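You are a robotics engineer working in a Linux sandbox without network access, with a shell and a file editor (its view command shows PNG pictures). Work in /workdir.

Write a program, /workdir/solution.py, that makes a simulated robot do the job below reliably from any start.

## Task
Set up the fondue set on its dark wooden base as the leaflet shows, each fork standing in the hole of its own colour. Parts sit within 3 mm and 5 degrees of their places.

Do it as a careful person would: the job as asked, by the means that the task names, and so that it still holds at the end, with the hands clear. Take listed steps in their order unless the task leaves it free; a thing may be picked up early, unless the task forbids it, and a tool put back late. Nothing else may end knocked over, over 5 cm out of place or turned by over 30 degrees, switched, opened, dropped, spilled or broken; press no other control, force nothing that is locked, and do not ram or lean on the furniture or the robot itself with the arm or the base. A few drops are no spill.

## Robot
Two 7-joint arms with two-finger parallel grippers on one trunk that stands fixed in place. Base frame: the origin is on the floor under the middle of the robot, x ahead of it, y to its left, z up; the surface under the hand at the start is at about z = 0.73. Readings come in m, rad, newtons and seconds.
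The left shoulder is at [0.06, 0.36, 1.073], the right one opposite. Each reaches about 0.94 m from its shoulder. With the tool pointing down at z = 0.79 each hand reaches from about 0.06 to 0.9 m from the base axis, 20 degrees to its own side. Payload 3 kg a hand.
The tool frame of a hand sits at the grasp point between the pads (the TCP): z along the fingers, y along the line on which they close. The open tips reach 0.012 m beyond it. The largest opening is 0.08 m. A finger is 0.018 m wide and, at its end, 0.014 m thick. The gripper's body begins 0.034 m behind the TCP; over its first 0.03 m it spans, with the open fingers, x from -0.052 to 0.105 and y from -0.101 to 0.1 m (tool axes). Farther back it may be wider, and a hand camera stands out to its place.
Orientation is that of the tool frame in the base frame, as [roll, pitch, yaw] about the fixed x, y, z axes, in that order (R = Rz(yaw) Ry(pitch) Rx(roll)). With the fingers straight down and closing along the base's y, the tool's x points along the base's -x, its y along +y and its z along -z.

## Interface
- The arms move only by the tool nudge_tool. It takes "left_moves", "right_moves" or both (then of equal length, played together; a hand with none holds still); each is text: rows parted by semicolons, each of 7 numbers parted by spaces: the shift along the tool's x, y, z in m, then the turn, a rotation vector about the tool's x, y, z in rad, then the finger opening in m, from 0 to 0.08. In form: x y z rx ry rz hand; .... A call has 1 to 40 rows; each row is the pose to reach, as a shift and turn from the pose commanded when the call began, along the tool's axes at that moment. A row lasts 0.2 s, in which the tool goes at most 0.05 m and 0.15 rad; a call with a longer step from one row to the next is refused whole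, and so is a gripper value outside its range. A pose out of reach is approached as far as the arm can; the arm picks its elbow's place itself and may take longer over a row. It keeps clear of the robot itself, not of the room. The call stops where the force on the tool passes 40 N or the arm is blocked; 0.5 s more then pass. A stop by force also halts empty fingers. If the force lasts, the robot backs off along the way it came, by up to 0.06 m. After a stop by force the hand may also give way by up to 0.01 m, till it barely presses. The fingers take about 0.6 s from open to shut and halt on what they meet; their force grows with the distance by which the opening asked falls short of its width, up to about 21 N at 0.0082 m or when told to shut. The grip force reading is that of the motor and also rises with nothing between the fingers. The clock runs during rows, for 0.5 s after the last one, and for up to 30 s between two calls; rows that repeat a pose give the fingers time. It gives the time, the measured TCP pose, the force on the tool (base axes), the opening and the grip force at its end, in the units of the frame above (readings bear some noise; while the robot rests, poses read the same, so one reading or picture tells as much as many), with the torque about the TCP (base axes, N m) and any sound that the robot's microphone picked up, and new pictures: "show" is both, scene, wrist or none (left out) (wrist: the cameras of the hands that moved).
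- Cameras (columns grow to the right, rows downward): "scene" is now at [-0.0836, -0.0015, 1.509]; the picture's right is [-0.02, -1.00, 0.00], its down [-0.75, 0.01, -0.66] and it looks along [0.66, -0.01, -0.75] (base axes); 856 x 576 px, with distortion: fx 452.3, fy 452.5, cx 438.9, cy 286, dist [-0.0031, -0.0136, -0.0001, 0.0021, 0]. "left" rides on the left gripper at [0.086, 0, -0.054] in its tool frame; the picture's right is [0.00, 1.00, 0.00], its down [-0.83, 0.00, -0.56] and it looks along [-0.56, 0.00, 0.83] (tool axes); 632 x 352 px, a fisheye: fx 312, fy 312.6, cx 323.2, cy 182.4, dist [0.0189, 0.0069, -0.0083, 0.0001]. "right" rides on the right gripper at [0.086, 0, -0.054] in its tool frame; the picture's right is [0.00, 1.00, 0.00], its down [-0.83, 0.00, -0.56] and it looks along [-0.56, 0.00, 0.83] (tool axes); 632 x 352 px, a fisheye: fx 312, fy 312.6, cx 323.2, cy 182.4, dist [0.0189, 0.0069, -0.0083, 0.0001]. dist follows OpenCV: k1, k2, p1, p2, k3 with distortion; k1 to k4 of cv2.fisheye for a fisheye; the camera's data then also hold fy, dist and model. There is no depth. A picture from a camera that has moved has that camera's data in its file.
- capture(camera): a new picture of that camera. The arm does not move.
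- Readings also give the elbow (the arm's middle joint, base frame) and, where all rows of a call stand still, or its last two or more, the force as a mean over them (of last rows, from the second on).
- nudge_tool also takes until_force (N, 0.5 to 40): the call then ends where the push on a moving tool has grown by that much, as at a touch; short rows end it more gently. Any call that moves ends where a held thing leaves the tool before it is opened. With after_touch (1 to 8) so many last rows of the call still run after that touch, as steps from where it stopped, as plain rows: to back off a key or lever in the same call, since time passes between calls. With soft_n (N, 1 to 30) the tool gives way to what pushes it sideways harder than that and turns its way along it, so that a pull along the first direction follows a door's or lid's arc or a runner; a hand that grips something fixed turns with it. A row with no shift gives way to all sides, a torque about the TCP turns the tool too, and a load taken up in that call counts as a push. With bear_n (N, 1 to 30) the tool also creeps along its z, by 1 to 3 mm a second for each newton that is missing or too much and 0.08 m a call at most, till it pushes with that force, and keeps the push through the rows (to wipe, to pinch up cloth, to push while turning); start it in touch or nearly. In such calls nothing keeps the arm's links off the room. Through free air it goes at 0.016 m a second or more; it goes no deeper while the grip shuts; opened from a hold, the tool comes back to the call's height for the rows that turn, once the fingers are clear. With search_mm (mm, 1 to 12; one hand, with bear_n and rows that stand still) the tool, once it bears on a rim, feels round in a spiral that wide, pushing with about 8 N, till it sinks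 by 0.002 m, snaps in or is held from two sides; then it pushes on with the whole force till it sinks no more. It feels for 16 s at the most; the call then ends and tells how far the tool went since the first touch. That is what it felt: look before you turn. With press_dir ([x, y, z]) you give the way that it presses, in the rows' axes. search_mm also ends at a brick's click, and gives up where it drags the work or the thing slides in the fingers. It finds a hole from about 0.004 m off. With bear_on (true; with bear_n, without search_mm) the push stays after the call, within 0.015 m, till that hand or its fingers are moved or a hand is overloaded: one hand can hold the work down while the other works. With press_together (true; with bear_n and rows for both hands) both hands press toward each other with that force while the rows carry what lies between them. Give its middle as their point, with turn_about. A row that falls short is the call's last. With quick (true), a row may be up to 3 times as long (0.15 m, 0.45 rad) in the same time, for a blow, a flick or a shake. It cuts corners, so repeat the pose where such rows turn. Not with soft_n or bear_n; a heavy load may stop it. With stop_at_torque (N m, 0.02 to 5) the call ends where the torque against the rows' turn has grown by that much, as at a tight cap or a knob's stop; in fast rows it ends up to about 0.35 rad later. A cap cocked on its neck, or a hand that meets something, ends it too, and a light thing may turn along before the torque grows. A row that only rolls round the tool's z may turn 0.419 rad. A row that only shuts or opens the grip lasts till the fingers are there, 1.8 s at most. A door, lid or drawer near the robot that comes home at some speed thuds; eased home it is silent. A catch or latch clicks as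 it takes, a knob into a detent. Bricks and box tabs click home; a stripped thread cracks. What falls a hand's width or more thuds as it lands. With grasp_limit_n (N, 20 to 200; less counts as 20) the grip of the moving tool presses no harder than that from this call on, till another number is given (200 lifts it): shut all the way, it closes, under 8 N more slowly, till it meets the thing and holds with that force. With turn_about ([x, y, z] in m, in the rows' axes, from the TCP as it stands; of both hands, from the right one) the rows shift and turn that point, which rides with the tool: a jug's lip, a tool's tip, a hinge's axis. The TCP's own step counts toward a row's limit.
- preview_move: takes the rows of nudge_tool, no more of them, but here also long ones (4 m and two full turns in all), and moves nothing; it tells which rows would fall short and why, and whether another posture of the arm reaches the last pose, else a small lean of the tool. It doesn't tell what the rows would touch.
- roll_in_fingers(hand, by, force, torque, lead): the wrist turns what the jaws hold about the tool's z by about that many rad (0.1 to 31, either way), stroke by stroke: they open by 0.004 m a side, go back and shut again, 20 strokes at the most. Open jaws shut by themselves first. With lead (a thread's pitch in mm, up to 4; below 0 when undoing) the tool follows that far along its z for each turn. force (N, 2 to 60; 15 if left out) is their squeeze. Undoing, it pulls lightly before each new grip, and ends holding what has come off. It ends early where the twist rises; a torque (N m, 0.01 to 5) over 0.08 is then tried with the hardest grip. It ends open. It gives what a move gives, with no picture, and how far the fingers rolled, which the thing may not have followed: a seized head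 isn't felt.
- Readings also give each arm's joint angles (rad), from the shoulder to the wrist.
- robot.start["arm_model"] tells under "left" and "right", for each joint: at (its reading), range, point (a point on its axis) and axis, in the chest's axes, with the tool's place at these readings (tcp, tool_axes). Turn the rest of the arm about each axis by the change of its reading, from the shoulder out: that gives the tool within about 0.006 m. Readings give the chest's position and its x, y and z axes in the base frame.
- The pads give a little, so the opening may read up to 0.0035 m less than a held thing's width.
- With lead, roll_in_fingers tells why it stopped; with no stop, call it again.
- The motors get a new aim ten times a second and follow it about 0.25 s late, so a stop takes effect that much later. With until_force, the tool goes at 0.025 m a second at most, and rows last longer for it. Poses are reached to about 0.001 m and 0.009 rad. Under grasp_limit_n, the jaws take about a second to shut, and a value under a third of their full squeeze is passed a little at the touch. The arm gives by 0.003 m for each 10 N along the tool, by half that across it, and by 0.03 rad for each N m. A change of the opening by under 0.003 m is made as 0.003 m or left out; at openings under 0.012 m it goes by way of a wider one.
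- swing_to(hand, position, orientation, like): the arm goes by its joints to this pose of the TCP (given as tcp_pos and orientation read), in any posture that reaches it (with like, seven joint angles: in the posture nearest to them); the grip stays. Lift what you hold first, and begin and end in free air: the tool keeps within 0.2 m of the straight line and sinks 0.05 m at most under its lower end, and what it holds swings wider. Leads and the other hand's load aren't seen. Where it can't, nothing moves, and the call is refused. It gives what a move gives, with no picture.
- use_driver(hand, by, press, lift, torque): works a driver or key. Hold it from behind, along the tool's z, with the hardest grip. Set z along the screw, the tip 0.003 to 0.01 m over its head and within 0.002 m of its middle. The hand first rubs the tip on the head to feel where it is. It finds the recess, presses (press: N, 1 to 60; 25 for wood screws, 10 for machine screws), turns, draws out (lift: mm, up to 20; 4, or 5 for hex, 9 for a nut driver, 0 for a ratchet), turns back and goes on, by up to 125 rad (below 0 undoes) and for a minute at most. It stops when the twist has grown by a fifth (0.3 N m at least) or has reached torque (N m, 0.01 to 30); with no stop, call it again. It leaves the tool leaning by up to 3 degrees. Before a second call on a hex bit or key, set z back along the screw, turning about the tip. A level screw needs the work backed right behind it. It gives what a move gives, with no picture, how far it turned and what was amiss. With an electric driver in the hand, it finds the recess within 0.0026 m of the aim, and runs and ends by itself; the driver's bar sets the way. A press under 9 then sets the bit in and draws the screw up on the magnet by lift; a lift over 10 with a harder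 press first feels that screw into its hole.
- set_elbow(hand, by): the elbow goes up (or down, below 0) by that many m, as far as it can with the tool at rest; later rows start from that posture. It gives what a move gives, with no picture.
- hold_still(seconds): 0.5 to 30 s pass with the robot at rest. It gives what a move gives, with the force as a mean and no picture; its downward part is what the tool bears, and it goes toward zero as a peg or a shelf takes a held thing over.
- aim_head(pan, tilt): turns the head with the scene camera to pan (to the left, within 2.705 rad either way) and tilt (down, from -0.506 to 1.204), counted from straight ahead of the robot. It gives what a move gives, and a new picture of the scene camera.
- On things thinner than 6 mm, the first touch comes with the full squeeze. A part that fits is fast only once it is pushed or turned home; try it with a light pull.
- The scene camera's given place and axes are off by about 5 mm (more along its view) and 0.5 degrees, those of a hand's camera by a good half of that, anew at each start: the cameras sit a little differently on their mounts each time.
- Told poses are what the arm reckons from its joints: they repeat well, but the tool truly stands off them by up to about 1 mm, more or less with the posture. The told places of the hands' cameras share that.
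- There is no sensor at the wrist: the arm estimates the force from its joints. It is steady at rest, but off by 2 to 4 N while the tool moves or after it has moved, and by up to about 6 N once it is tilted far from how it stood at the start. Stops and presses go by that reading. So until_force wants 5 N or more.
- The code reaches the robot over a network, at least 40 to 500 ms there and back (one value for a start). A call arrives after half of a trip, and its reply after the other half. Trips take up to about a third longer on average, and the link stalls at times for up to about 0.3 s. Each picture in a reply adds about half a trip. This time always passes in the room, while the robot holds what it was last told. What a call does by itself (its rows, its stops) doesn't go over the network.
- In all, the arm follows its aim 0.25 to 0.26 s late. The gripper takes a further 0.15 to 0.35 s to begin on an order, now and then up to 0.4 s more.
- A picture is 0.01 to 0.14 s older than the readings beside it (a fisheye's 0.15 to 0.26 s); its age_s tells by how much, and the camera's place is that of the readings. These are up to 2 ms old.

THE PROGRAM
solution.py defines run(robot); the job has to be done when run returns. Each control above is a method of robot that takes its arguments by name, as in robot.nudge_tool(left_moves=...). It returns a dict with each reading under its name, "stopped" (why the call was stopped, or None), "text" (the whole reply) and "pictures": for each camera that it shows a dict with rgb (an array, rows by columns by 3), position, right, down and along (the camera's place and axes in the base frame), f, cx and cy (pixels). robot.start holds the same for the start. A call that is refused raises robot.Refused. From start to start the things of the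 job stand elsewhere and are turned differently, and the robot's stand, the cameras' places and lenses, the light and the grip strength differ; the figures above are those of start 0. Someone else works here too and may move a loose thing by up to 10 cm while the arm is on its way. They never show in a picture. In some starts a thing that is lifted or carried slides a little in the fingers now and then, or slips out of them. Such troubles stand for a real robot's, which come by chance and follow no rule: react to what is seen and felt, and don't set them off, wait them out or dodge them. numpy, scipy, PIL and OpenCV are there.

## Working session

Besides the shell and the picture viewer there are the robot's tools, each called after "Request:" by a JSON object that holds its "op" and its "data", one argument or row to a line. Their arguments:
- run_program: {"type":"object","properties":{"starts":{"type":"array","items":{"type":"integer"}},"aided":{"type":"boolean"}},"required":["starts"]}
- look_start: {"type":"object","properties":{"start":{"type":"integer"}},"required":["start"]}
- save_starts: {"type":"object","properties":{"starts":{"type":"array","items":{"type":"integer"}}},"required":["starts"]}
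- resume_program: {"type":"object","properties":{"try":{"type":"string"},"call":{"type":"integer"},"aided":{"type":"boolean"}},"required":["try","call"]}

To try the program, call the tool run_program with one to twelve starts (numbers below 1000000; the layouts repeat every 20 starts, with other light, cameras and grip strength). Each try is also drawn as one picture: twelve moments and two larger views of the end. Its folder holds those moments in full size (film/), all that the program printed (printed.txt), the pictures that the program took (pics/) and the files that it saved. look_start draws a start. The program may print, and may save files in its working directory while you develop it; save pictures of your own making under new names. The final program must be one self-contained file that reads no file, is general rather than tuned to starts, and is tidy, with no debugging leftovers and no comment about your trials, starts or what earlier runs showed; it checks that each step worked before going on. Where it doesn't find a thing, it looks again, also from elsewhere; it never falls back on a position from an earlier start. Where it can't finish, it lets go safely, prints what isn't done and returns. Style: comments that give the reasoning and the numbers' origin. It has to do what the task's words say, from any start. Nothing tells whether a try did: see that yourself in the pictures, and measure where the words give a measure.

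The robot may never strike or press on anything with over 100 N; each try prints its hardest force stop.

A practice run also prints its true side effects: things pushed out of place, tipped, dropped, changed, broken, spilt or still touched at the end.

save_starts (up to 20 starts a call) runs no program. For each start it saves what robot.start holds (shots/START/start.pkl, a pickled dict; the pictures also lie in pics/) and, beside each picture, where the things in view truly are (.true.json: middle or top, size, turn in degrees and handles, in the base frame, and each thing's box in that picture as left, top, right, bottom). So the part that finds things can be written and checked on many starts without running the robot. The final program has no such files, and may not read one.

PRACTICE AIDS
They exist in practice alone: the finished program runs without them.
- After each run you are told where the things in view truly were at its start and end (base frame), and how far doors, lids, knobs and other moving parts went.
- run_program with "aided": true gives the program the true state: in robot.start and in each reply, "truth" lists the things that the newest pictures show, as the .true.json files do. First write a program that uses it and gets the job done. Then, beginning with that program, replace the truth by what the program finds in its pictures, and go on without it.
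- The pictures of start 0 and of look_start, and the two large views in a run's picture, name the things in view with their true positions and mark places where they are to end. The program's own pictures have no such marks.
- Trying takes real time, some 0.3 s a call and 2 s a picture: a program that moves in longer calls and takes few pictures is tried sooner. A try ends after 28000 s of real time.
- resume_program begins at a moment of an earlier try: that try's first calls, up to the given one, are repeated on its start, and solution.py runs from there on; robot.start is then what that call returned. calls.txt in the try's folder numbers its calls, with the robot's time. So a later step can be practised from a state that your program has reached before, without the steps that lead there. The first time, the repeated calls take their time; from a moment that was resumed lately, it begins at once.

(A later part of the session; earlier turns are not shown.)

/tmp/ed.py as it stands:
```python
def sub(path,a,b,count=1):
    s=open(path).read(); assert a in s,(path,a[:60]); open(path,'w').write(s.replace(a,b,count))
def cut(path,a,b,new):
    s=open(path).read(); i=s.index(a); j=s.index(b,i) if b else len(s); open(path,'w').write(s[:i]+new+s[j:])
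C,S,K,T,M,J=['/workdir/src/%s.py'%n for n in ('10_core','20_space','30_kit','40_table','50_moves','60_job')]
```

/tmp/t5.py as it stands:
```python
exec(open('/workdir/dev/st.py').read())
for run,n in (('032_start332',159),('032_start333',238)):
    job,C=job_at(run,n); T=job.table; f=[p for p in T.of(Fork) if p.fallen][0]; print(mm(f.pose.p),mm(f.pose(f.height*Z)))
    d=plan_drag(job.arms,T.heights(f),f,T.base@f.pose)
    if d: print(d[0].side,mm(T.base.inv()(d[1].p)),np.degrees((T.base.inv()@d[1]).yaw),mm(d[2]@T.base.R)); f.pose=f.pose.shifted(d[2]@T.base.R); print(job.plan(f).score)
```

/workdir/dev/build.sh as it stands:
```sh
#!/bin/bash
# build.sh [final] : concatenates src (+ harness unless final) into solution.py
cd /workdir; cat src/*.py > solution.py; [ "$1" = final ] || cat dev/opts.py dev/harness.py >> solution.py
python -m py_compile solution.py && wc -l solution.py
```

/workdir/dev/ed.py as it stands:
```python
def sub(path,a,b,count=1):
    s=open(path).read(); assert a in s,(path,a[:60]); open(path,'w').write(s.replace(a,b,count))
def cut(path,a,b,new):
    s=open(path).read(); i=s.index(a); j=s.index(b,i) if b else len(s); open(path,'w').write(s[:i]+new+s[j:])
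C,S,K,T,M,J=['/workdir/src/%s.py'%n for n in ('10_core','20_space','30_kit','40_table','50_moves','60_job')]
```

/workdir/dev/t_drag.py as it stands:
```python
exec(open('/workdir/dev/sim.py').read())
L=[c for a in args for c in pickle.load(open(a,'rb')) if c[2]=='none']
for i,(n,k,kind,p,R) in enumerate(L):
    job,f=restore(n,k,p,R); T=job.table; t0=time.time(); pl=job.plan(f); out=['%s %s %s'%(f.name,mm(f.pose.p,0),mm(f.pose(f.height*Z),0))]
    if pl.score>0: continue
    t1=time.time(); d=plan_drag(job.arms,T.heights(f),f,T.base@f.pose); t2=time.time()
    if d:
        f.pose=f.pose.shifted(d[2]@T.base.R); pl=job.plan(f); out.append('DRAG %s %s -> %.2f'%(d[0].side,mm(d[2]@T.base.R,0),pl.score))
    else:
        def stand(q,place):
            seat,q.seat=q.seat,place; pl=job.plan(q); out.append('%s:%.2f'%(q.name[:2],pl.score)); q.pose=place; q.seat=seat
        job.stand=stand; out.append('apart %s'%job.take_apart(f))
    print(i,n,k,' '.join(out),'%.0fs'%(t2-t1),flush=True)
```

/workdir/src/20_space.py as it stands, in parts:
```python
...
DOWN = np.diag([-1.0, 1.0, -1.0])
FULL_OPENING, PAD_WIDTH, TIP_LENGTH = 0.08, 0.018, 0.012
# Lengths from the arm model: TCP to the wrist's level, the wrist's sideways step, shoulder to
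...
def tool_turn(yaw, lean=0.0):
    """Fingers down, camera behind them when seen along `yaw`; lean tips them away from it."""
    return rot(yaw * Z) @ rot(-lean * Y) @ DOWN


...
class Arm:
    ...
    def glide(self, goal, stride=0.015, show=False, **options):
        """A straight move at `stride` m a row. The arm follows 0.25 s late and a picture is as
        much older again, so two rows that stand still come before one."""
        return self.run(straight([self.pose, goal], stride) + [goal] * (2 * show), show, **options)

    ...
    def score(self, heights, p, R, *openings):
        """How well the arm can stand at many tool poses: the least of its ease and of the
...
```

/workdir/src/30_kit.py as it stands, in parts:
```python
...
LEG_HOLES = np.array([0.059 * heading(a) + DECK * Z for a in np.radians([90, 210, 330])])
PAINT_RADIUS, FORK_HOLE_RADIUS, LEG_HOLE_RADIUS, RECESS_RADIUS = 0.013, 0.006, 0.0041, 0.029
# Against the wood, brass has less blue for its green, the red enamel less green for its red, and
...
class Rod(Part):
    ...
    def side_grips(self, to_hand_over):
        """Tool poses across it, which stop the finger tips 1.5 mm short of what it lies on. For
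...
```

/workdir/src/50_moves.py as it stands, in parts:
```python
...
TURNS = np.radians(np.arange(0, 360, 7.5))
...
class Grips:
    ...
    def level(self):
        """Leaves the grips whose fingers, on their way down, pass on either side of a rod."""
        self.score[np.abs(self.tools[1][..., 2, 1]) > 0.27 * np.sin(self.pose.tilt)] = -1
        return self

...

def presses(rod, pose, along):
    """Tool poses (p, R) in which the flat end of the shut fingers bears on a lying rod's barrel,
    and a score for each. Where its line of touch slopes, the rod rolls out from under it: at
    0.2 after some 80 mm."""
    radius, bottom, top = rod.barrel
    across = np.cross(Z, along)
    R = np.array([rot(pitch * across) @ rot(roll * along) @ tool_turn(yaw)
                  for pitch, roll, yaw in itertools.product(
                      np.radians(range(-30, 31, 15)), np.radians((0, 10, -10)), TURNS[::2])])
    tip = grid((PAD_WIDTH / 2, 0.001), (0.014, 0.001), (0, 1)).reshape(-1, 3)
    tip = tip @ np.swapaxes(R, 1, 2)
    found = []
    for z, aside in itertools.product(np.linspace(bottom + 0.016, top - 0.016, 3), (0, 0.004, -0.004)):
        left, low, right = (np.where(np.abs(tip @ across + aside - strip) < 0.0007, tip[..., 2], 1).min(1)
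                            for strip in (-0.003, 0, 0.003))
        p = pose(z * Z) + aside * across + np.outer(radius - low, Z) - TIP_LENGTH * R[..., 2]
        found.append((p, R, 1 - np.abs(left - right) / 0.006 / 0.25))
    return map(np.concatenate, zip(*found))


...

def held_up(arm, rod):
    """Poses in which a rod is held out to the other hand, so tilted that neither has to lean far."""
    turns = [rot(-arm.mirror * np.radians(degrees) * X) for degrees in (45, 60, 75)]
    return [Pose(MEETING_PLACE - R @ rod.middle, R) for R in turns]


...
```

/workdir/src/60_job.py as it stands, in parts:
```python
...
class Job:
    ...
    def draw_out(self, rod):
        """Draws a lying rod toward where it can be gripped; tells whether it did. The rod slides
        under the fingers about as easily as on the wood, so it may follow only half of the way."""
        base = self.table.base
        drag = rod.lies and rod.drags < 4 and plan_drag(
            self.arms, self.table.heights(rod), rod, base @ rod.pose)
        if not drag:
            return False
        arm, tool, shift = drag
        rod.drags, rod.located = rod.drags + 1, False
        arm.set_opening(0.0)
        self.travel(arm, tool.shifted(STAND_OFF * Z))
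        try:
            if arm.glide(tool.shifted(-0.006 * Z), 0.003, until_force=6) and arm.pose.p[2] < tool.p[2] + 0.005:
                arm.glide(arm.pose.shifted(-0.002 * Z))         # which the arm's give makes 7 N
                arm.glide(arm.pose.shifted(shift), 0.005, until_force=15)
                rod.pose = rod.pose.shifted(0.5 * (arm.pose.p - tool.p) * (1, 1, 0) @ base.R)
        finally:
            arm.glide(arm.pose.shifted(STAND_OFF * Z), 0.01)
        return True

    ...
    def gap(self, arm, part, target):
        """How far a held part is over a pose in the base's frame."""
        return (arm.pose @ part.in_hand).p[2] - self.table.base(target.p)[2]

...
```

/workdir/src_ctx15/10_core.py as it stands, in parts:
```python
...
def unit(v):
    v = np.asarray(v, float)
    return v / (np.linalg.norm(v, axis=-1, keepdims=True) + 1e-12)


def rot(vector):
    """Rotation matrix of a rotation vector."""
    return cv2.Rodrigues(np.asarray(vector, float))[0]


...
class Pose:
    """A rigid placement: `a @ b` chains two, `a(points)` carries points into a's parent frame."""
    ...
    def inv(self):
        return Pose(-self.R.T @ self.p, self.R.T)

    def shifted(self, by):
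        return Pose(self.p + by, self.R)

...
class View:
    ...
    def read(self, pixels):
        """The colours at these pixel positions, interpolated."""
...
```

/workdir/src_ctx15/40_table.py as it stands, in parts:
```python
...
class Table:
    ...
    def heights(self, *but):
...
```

```bash
cd /workdir; cat > /tmp/e1.py <<'E'
exec(open('/workdir/dev/ed.py').read())
cut(M,'def presses(','def held_up(','''def presses(along):
    """Turns of the tool in which a level edge at the end of the shut fingers lies across a rod, so
    that it doesn't roll it aside; with the point that touches, and whether that is on a pad."""
    found = []
    for yaw, aside, side in itertools.product(TURNS, (0, 0.004, -0.004), (1, -1)):
        edges = [(Y, (-side * PAD_WIDTH / 2, aside, TIP_LENGTH), (1, 15, 30, 45)),
                 (X, (aside, side * TIP_THICKNESS, TIP_LENGTH), (12, 24))]
        found += [(tool_turn(yaw) @ rot(side * lean * edge), touch, edge is Y)
                  for edge, touch, leans in edges for lean in np.radians(leans)
                  if abs(tool_turn(yaw) @ edge @ along) < 0.9]
    return map(np.array, zip(*found))


def plan_drag(arms, heights, rod, pose):
    """Where a lying rod leaves no room for a grip, shut fingers may still get onto its barrel and
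    draw it lengthwise to where there is room. Gives the arm, its tool pose at the touch and the
    shift, or None."""
    radius, bottom, top = rod.barrel
    along, surface = unit(pose.axis * (1, 1, 0)), pose(rod.surface)
    # What only grazes its sides will guide it, so just the strip along its middle must be free.
    keel = surface[np.abs((surface - pose.p) @ np.cross(Z, along)) < 0.002]
    R, touches, on_pad = presses(along)
    spots = pose(np.arange(bottom + 0.008, top - 0.005, 0.012)[:, None, None] * Z) + radius * Z
    p = spots - np.einsum("nij,nj->ni", R, touches)
    R = np.broadcast_to(R, (*p.shape, 3))
    grips = partial(Grips, heights=heights, part=rod, side_grips=rod.side_grips(False))
    best, drag = 0.0, None
    for arm, way in itertools.product(arms, (along, -along)):
        # Beside the pads the fingers slide, so those are best that have far to go on the barrel.
        ahead = (top - bottom) / 2 + (pose(rod.barrel_middle) - spots) @ way
        hold, room = np.maximum(on_pad, 8 * ahead - 0.15) + ahead, np.ones(p.shape[:2])
        for length in np.arange(0, 0.2, 0.01):
            shift = length * way
            # Pressed where it overhangs the ground, the rod would tip up.
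            room[heights.gap(spots + shift, 0.005) > 2 * radius + 0.004] = 0
            # The hand needs room to sink by 4 mm, should the fingers run off the rod.
            ok = room > 0
            room[ok] = np.minimum.reduce([room[ok], arm.score(heights, p[ok] + shift, R[ok], 0.0),
                                          arm.score(heights, p[ok] + shift - 0.004 * Z, R[ok])])
            merits = np.sqrt(np.maximum(room, 0)) * hold * (1 - length)
            if merits.max() <= best or heights.gap(keel + shift) < heights.gap(keel) - 0.004:
                break
            gain = max(grips(taker, pose=pose.shifted(shift)).level().score.max() for taker in arms)
            if length and gain * merits.max() > best:
                i = np.unravel_index(np.argmax(merits), merits.shape)
                best, drag = gain * merits[i], (arm, Pose(p[i], R[i]), shift)
    return drag


''')
sub(S,'FULL_OPENING, PAD_WIDTH, TIP_LENGTH = 0.08, 0.018, 0.012','FULL_OPENING, PAD_WIDTH, TIP_LENGTH, TIP_THICKNESS = 0.08, 0.018, 0.012, 0.014')
sub(J,"arm.glide(arm.pose.shifted(-0.002 * Z))         # which the arm's give makes 7 N","arm.glide(arm.pose.shifted(-0.003 * Z))         # which the arm's give makes 8 N")
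sub('/tmp/t5.py',"np.degrees((T.base.inv()@d[1]).yaw)","np.round((T.base.inv()@d[1]).R[:,1:].T,2).tolist()")
sub('/workdir/dev/t_drag.py',"out.append('DRAG %s %s -> %.2f'%(d[0].side,","out.append('DRAG %s %s %s -> %.2f'%(d[0].side,'pad' if abs(d[1].R[2,1])<.01 else 'EDGE',")
E
python /tmp/e1.py; (timeout 570 python dev/t_drag.py dev/fall_fork_1.pkl | grep -v "apart True" > /tmp/d1.txt 2>&1 ; python /tmp/t5.py >> /tmp/d1.txt 2>&1) & timeout 570 python dev/t_drag.py dev/fall_leg_12.pkl > /tmp/d2.txt 2>&1; wait; cat /tmp/d1.txt /tmp/d2.txt; dev/build.sh
```

```text
0 1 8 fork [ 51. 286.   9.] [-46. 118.   1.] DRAG left pad [-5. -9.  0.] -> 0.33 2s
2 16 8 fork [-95.  61.  31.] [ -97. -132.   18.] apart False 1s
8 3 10 fork [  4. 210.   7.] [-186.  171.    3.] DRAG left pad [49. 10.  0.] -> 0.58 15s
13 5 8 fork [-31. 226.   6.] [-222.  189.    4.] DRAG right pad [-187.  -36.    0.] -> 1.00 13s
[-16.6 183.7   4.7] [-209.6  202.8    6.8]
left [-64.2 196.   27. ] [[0.72, -0.56, -0.41], [-0.32, 0.25, -0.91]] [89.6 -8.9  0. ]
0.33000001311302185
[ 310.8 -249.6   -3.7] [ 128.3 -315.6   -3.8]
0 9 3 leg [-75.  67.  27.] [-95. -18.  27.] DRAG right pad [10. 39.  0.] -> 0.79 5s
1 14 4 leg [-2. 62. 27.] [71. 14. 27.] DRAG left pad [-50.  33.   0.] -> 0.67 5s
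2 18 3 leg [-253. -295.   -2.] [-183. -347.   -2.] apart False 0s
3 14 2 leg [-39. 205.  12.] [ 42. 234.   2.] DRAG left pad [28. 10.  0.] -> 0.67 4s
4 16 3 leg [-94.  95.   7.] [-7. 92.  7.] DRAG right EDGE [-80.   3.   0.] -> 0.20 9s
5 16 2 leg [106. -33.  27.] [ 47. -96.  27.] apart False 2s
6 6 2 leg [ 239. -366.   -2.] [ 161. -405.   -2.] apart False 0s
7 15 3 leg [-76.  59.  27.] [-103.  -23.   27.] DRAG right pad [ 6. 19.  0.] -> 0.33 5s
8 16 2 leg [54. 13. 27.] [ 15. -64.  27.] DRAG right pad [ 9. 18.  0.] -> 0.20 4s
9 8 4 leg [-3. 59. 27.] [54. -7. 27.] DRAG right pad [-26.  30.   0.] -> 0.86 3s
2748 solution.py
```

Request:
{"op": "resume_program", "data": {
  "try": "032_start332",
  "call": 153,
  "aided": true
}}

```text
start 332: the program ran to its end; ended at 1339 s after 188 calls; force stops 0; side effects: none; picture: runs/035_start332/film.png
truly, at the start (base frame, m): burner cup middle [0.466, 0.21, 0.757], turned 140.0 degrees; burner crown middle [0.45, 0.106, 0.748], turned -153.0 degrees; stand leg middle [0.515, -0.1, 0.786], turned 90.0 degrees; stand leg middle [0.515, -0.145, 0.786], turned 90.0 degrees; stand leg middle [0.515, -0.19, 0.786], turned 90.0 degrees; pot ring middle [0.695, -0.38, 0.751], turned 90.0 degrees; cheese pot middle [0.669, 0.327, 0.779], turned -20.0 degrees; splash collar middle [0.537, -0.3, 0.751], turned 90.0 degrees; fondue fork middle [0.525, 0.303, 0.836], turned 90.0 degrees; fondue fork middle [0.525, 0.177, 0.836], turned 90.0 degrees; fondue fork middle [0.525, 0.345, 0.836], turned 90.0 degrees; fondue fork middle [0.525, 0.135, 0.836], turned 90.0 degrees; fondue fork middle [0.525, 0.261, 0.836], turned 90.0 degrees; fondue fork middle [0.525, 0.219, 0.836], turned 90.0 degrees;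 peg middle [0.355, 0.305, 0.738], turned -175.0 degrees; peg middle [0.36, 0.25, 0.738], turned 174.0 degrees
truly, at the end (base frame, m): burner cup middle [0.677, -0.05, 0.767], turned 102.0 degrees; burner crown middle [0.677, -0.05, 0.79], turned -151.0 degrees; stand leg middle [0.707, -0.101, 0.794], turned 90.0 degrees; stand leg middle [0.618, -0.05, 0.794], turned 90.0 degrees; pot ring middle [0.677, -0.05, 0.833], turned -150.0 degrees; cheese pot middle [0.676, -0.049, 0.871], turned -91.0 degrees; splash collar middle [0.678, -0.05, 0.915], turned 120.0 degrees; fondue fork middle [0.727, -0.177, 0.846], turned 90.0 degrees; fondue fork middle [0.677, -0.177, 0.846], turned 90.0 degrees; fondue fork middle [0.525, 0.345, 0.836], turned 90.0 degrees; fondue fork middle [0.525, 0.135, 0.836], turned 90.0 degrees; fondue fork middle [0.525, 0.261, 0.836], turned 90.0 degrees; fondue fork middle [0.525, 0.219, 0.836], turned 90.0 degrees; teal t-shirt middle [0.418, 0.628, 0.752], its own corners (two of the hem, then the upper outer ends) [[0.376, 0.648, 0.731], [0.411, 0.614, 0.752], [0.334, 0.695, 0.733], [0.386, 0.554, 0.731]], the middle of its top edge [0.518, 0.706, 0.734], 24% lying open
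 TROUBLES #97 no grip on the fork had room and reach, #148 SLIP misfits cu0.2 cr0.2 le0.2 le0.1 le0.2 ri0.3 po0.4 co0.3 fo0.1 fo0.2 fo177.6 fo70.9 fo79.9 fo58.9 []
```

```bash
cd /workdir; grep -E "DRAW|GRASP|LOCATE|until_force': 15|^fork:|rows 1 " runs/035_start332/log.txt | sed 's/  */ /g; s/ d \[[^]]*\]//' | cut -c1-170 | head -30
```

```text
 fit[2] fork sup 0.81 view 1.00 p [494.1 -67.7 744.3] tilt 89.2 yaw -7.0 LOCATE True first 0.66 dihedral 57 marks 0.65/32 | vs truth [0.1 0. 0.7] tilt 90.0 yaw -7.0
DRAW_OUT fork
 #8 t636 L rows 1 {} -> p [ 481.2 -115.4 765.9] F [0.2 3.1 7.4] w 0.0 e53/-3 
 #9 t640 L rows 24 {'until_force': 15} -> p [488.4 -58.3 765.8] F [2.9 3. 4.6] w 0.0 TOUCH e56/-3 
 fit[4] fork sup 0.60 view 0.92 p [497.2 -31.5 741.7] tilt 88.5 yaw -6.9 LOCATE True first 0.89 dihedral 55 marks 0.83/32 | vs truth [-0.4 0.2 -0.8] tilt 90.0 yaw 173.0
DRAW_OUT fork
 #15 t691 L rows 1 {} -> p [499.9 -33.4 763.5] F [-0.4 1.7 6.4] w 0.0 e44/-5 
 #16 t694 L rows 12 {'until_force': 15} -> p [507.4 26.1 760.7] F [-0.5 -1.9 -0.3] w 0.0 e34/-3 
 fit[7] fork sup 0.83 view 0.85 p [541. -6.6 743.2] tilt 91.4 yaw 17.5 LOCATE True first 0.79 dihedral 28 marks 0.53/22 | vs truth [ 1.1 -0.1 -3.2] tilt 90.0 yaw 17.0
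DRAW_OUT fork
 GRASP fork right score 0.59 merit 0.50 lean 22 grip [ 0. 0. 175.] target [353. 152. -0.]
 #29 t786 R rows 1 {} -> p [527.6 302.8 915. ] F [0.6 0.8 0.7] w 8.1 e48/-12 
 GRASP collar right score 1.00 merit 1.19 lean 7 grip [ 0. -41. 24.] target [-250. 138. -0.]
 #42 t824 R rows 1 {} -> p [ 544. -342.5 764.5] F [-0.2 1.6 -2.2] w 4.3 e84/-10 
 GRASP pot left score 1.00 merit 1.21 lean 1 grip [ 58. -44. 66.] target [378. 10. 1.]
 #56 t873 L rows 1 {} -> p [704.4 266. 804.5] F [ 0.9 -0.5 -5.2] w 4.0 e27/-1 
 GRASP ring right score 1.00 merit 1.17 lean 1 grip [47. 36. 9.] target [-330. -19. 6.]
 #70 t920 R rows 1 {} -> p [ 752.8 -372.8 756.6] F [-0.8 0.8 -0.2] w 23.2 e21/0 
 GRASP fork left score 0.67 merit -0.23 lean 1 HANDOVER grip [ 0. 8. 10.] target [118. 157. 252.]
 #77 t948 L rows 1 {} -> p [544.1 -15.8 752.2] F [ 1.4 -0.9 0.1] w 18.3 e50/-5 
 GRASP fork right score 1.00 merit 0.73 lean 45 grip [ 0. -0. 175.] target [227. 152. 0.]
 #95 t1008 R rows 1 {} -> p [525.7 177. 914.2] F [-0.5 1.6 0.3] w 2.8 e15/0 
fork: no grip on the fork had room and reach
 GRASP ring right score 1.00 merit 1.18 lean 0 grip [47. 36. 9.] target [-0. -0. 89.]
 #110 t1058 R rows 1 {} -> p [640.4 -5. 838.4] F [0.8 0.7 0.1] w 22.6 e97/-22 
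 GRASP pot left score 1.00 merit 1.22 lean 0 grip [ 58. -44. 66.] target [ 0. 0. 93.]
 #123 t1104 L rows 1 {} -> p [ 633.5 -105.5 898.2] F [ 0.4 -0.8 -5.2] w 4.3 e68/-15 
 GRASP collar right score 1.00 merit 1.19 lean 7 grip [ -5. -41. 24.] target [ 1. -1. 164.]
 #141 t1165 R rows 1 {} -> p [694.7 -87.5 927.8] F [-1.7 2.9 -1.8] w 3.7 e75/-15 
 GRASP fork right score 0.58 merit 0.49 lean 22 grip [ 0. -0. 175.] target [-127. -50. 10.]
```

```bash
cd /workdir; python - <<'E'
exec(open('/workdir/dev/ed.py').read())
sub(K,"PAINT_RADIUS, FORK_HOLE_RADIUS, LEG_HOLE_RADIUS, RECESS_RADIUS = 0.013, 0.006, 0.0041, 0.029","PAINT_RADIUS, FORK_HOLE_RADIUS, LEG_HOLE_RADIUS = 0.013, 0.006, 0.0041")
E
dev/build.sh; cat dev/final.py | head -30
```

```text
2748 solution.py
# final.py RUN... : true final offsets (mm, base frame) from the last truth of each aided run
exec(open('/workdir/dev/lib.py').read())
for run in sys.argv[1:]:
    last={}; 
    for n in sorted(glob.glob(f'/workdir/runs/{run}/calls_*.pkl')):
        f=open(n,'rb')
        while True:
            try: c=pickle.load(f)
            except EOFError: break
            for t in c[2].get('truth') or []: last[t['name']]=t
    b=last['fondue base']; print(run,b['centre'],b['yaw'],' '.join('%s %s t%.0f'%(k.split()[1],mm(np.subtract(last[k]['centre'],b['centre'])[:2]),last[k]['tilt']) for k in ('burner cup','burner crown','pot ring','cheese pot','splash collar')))
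```

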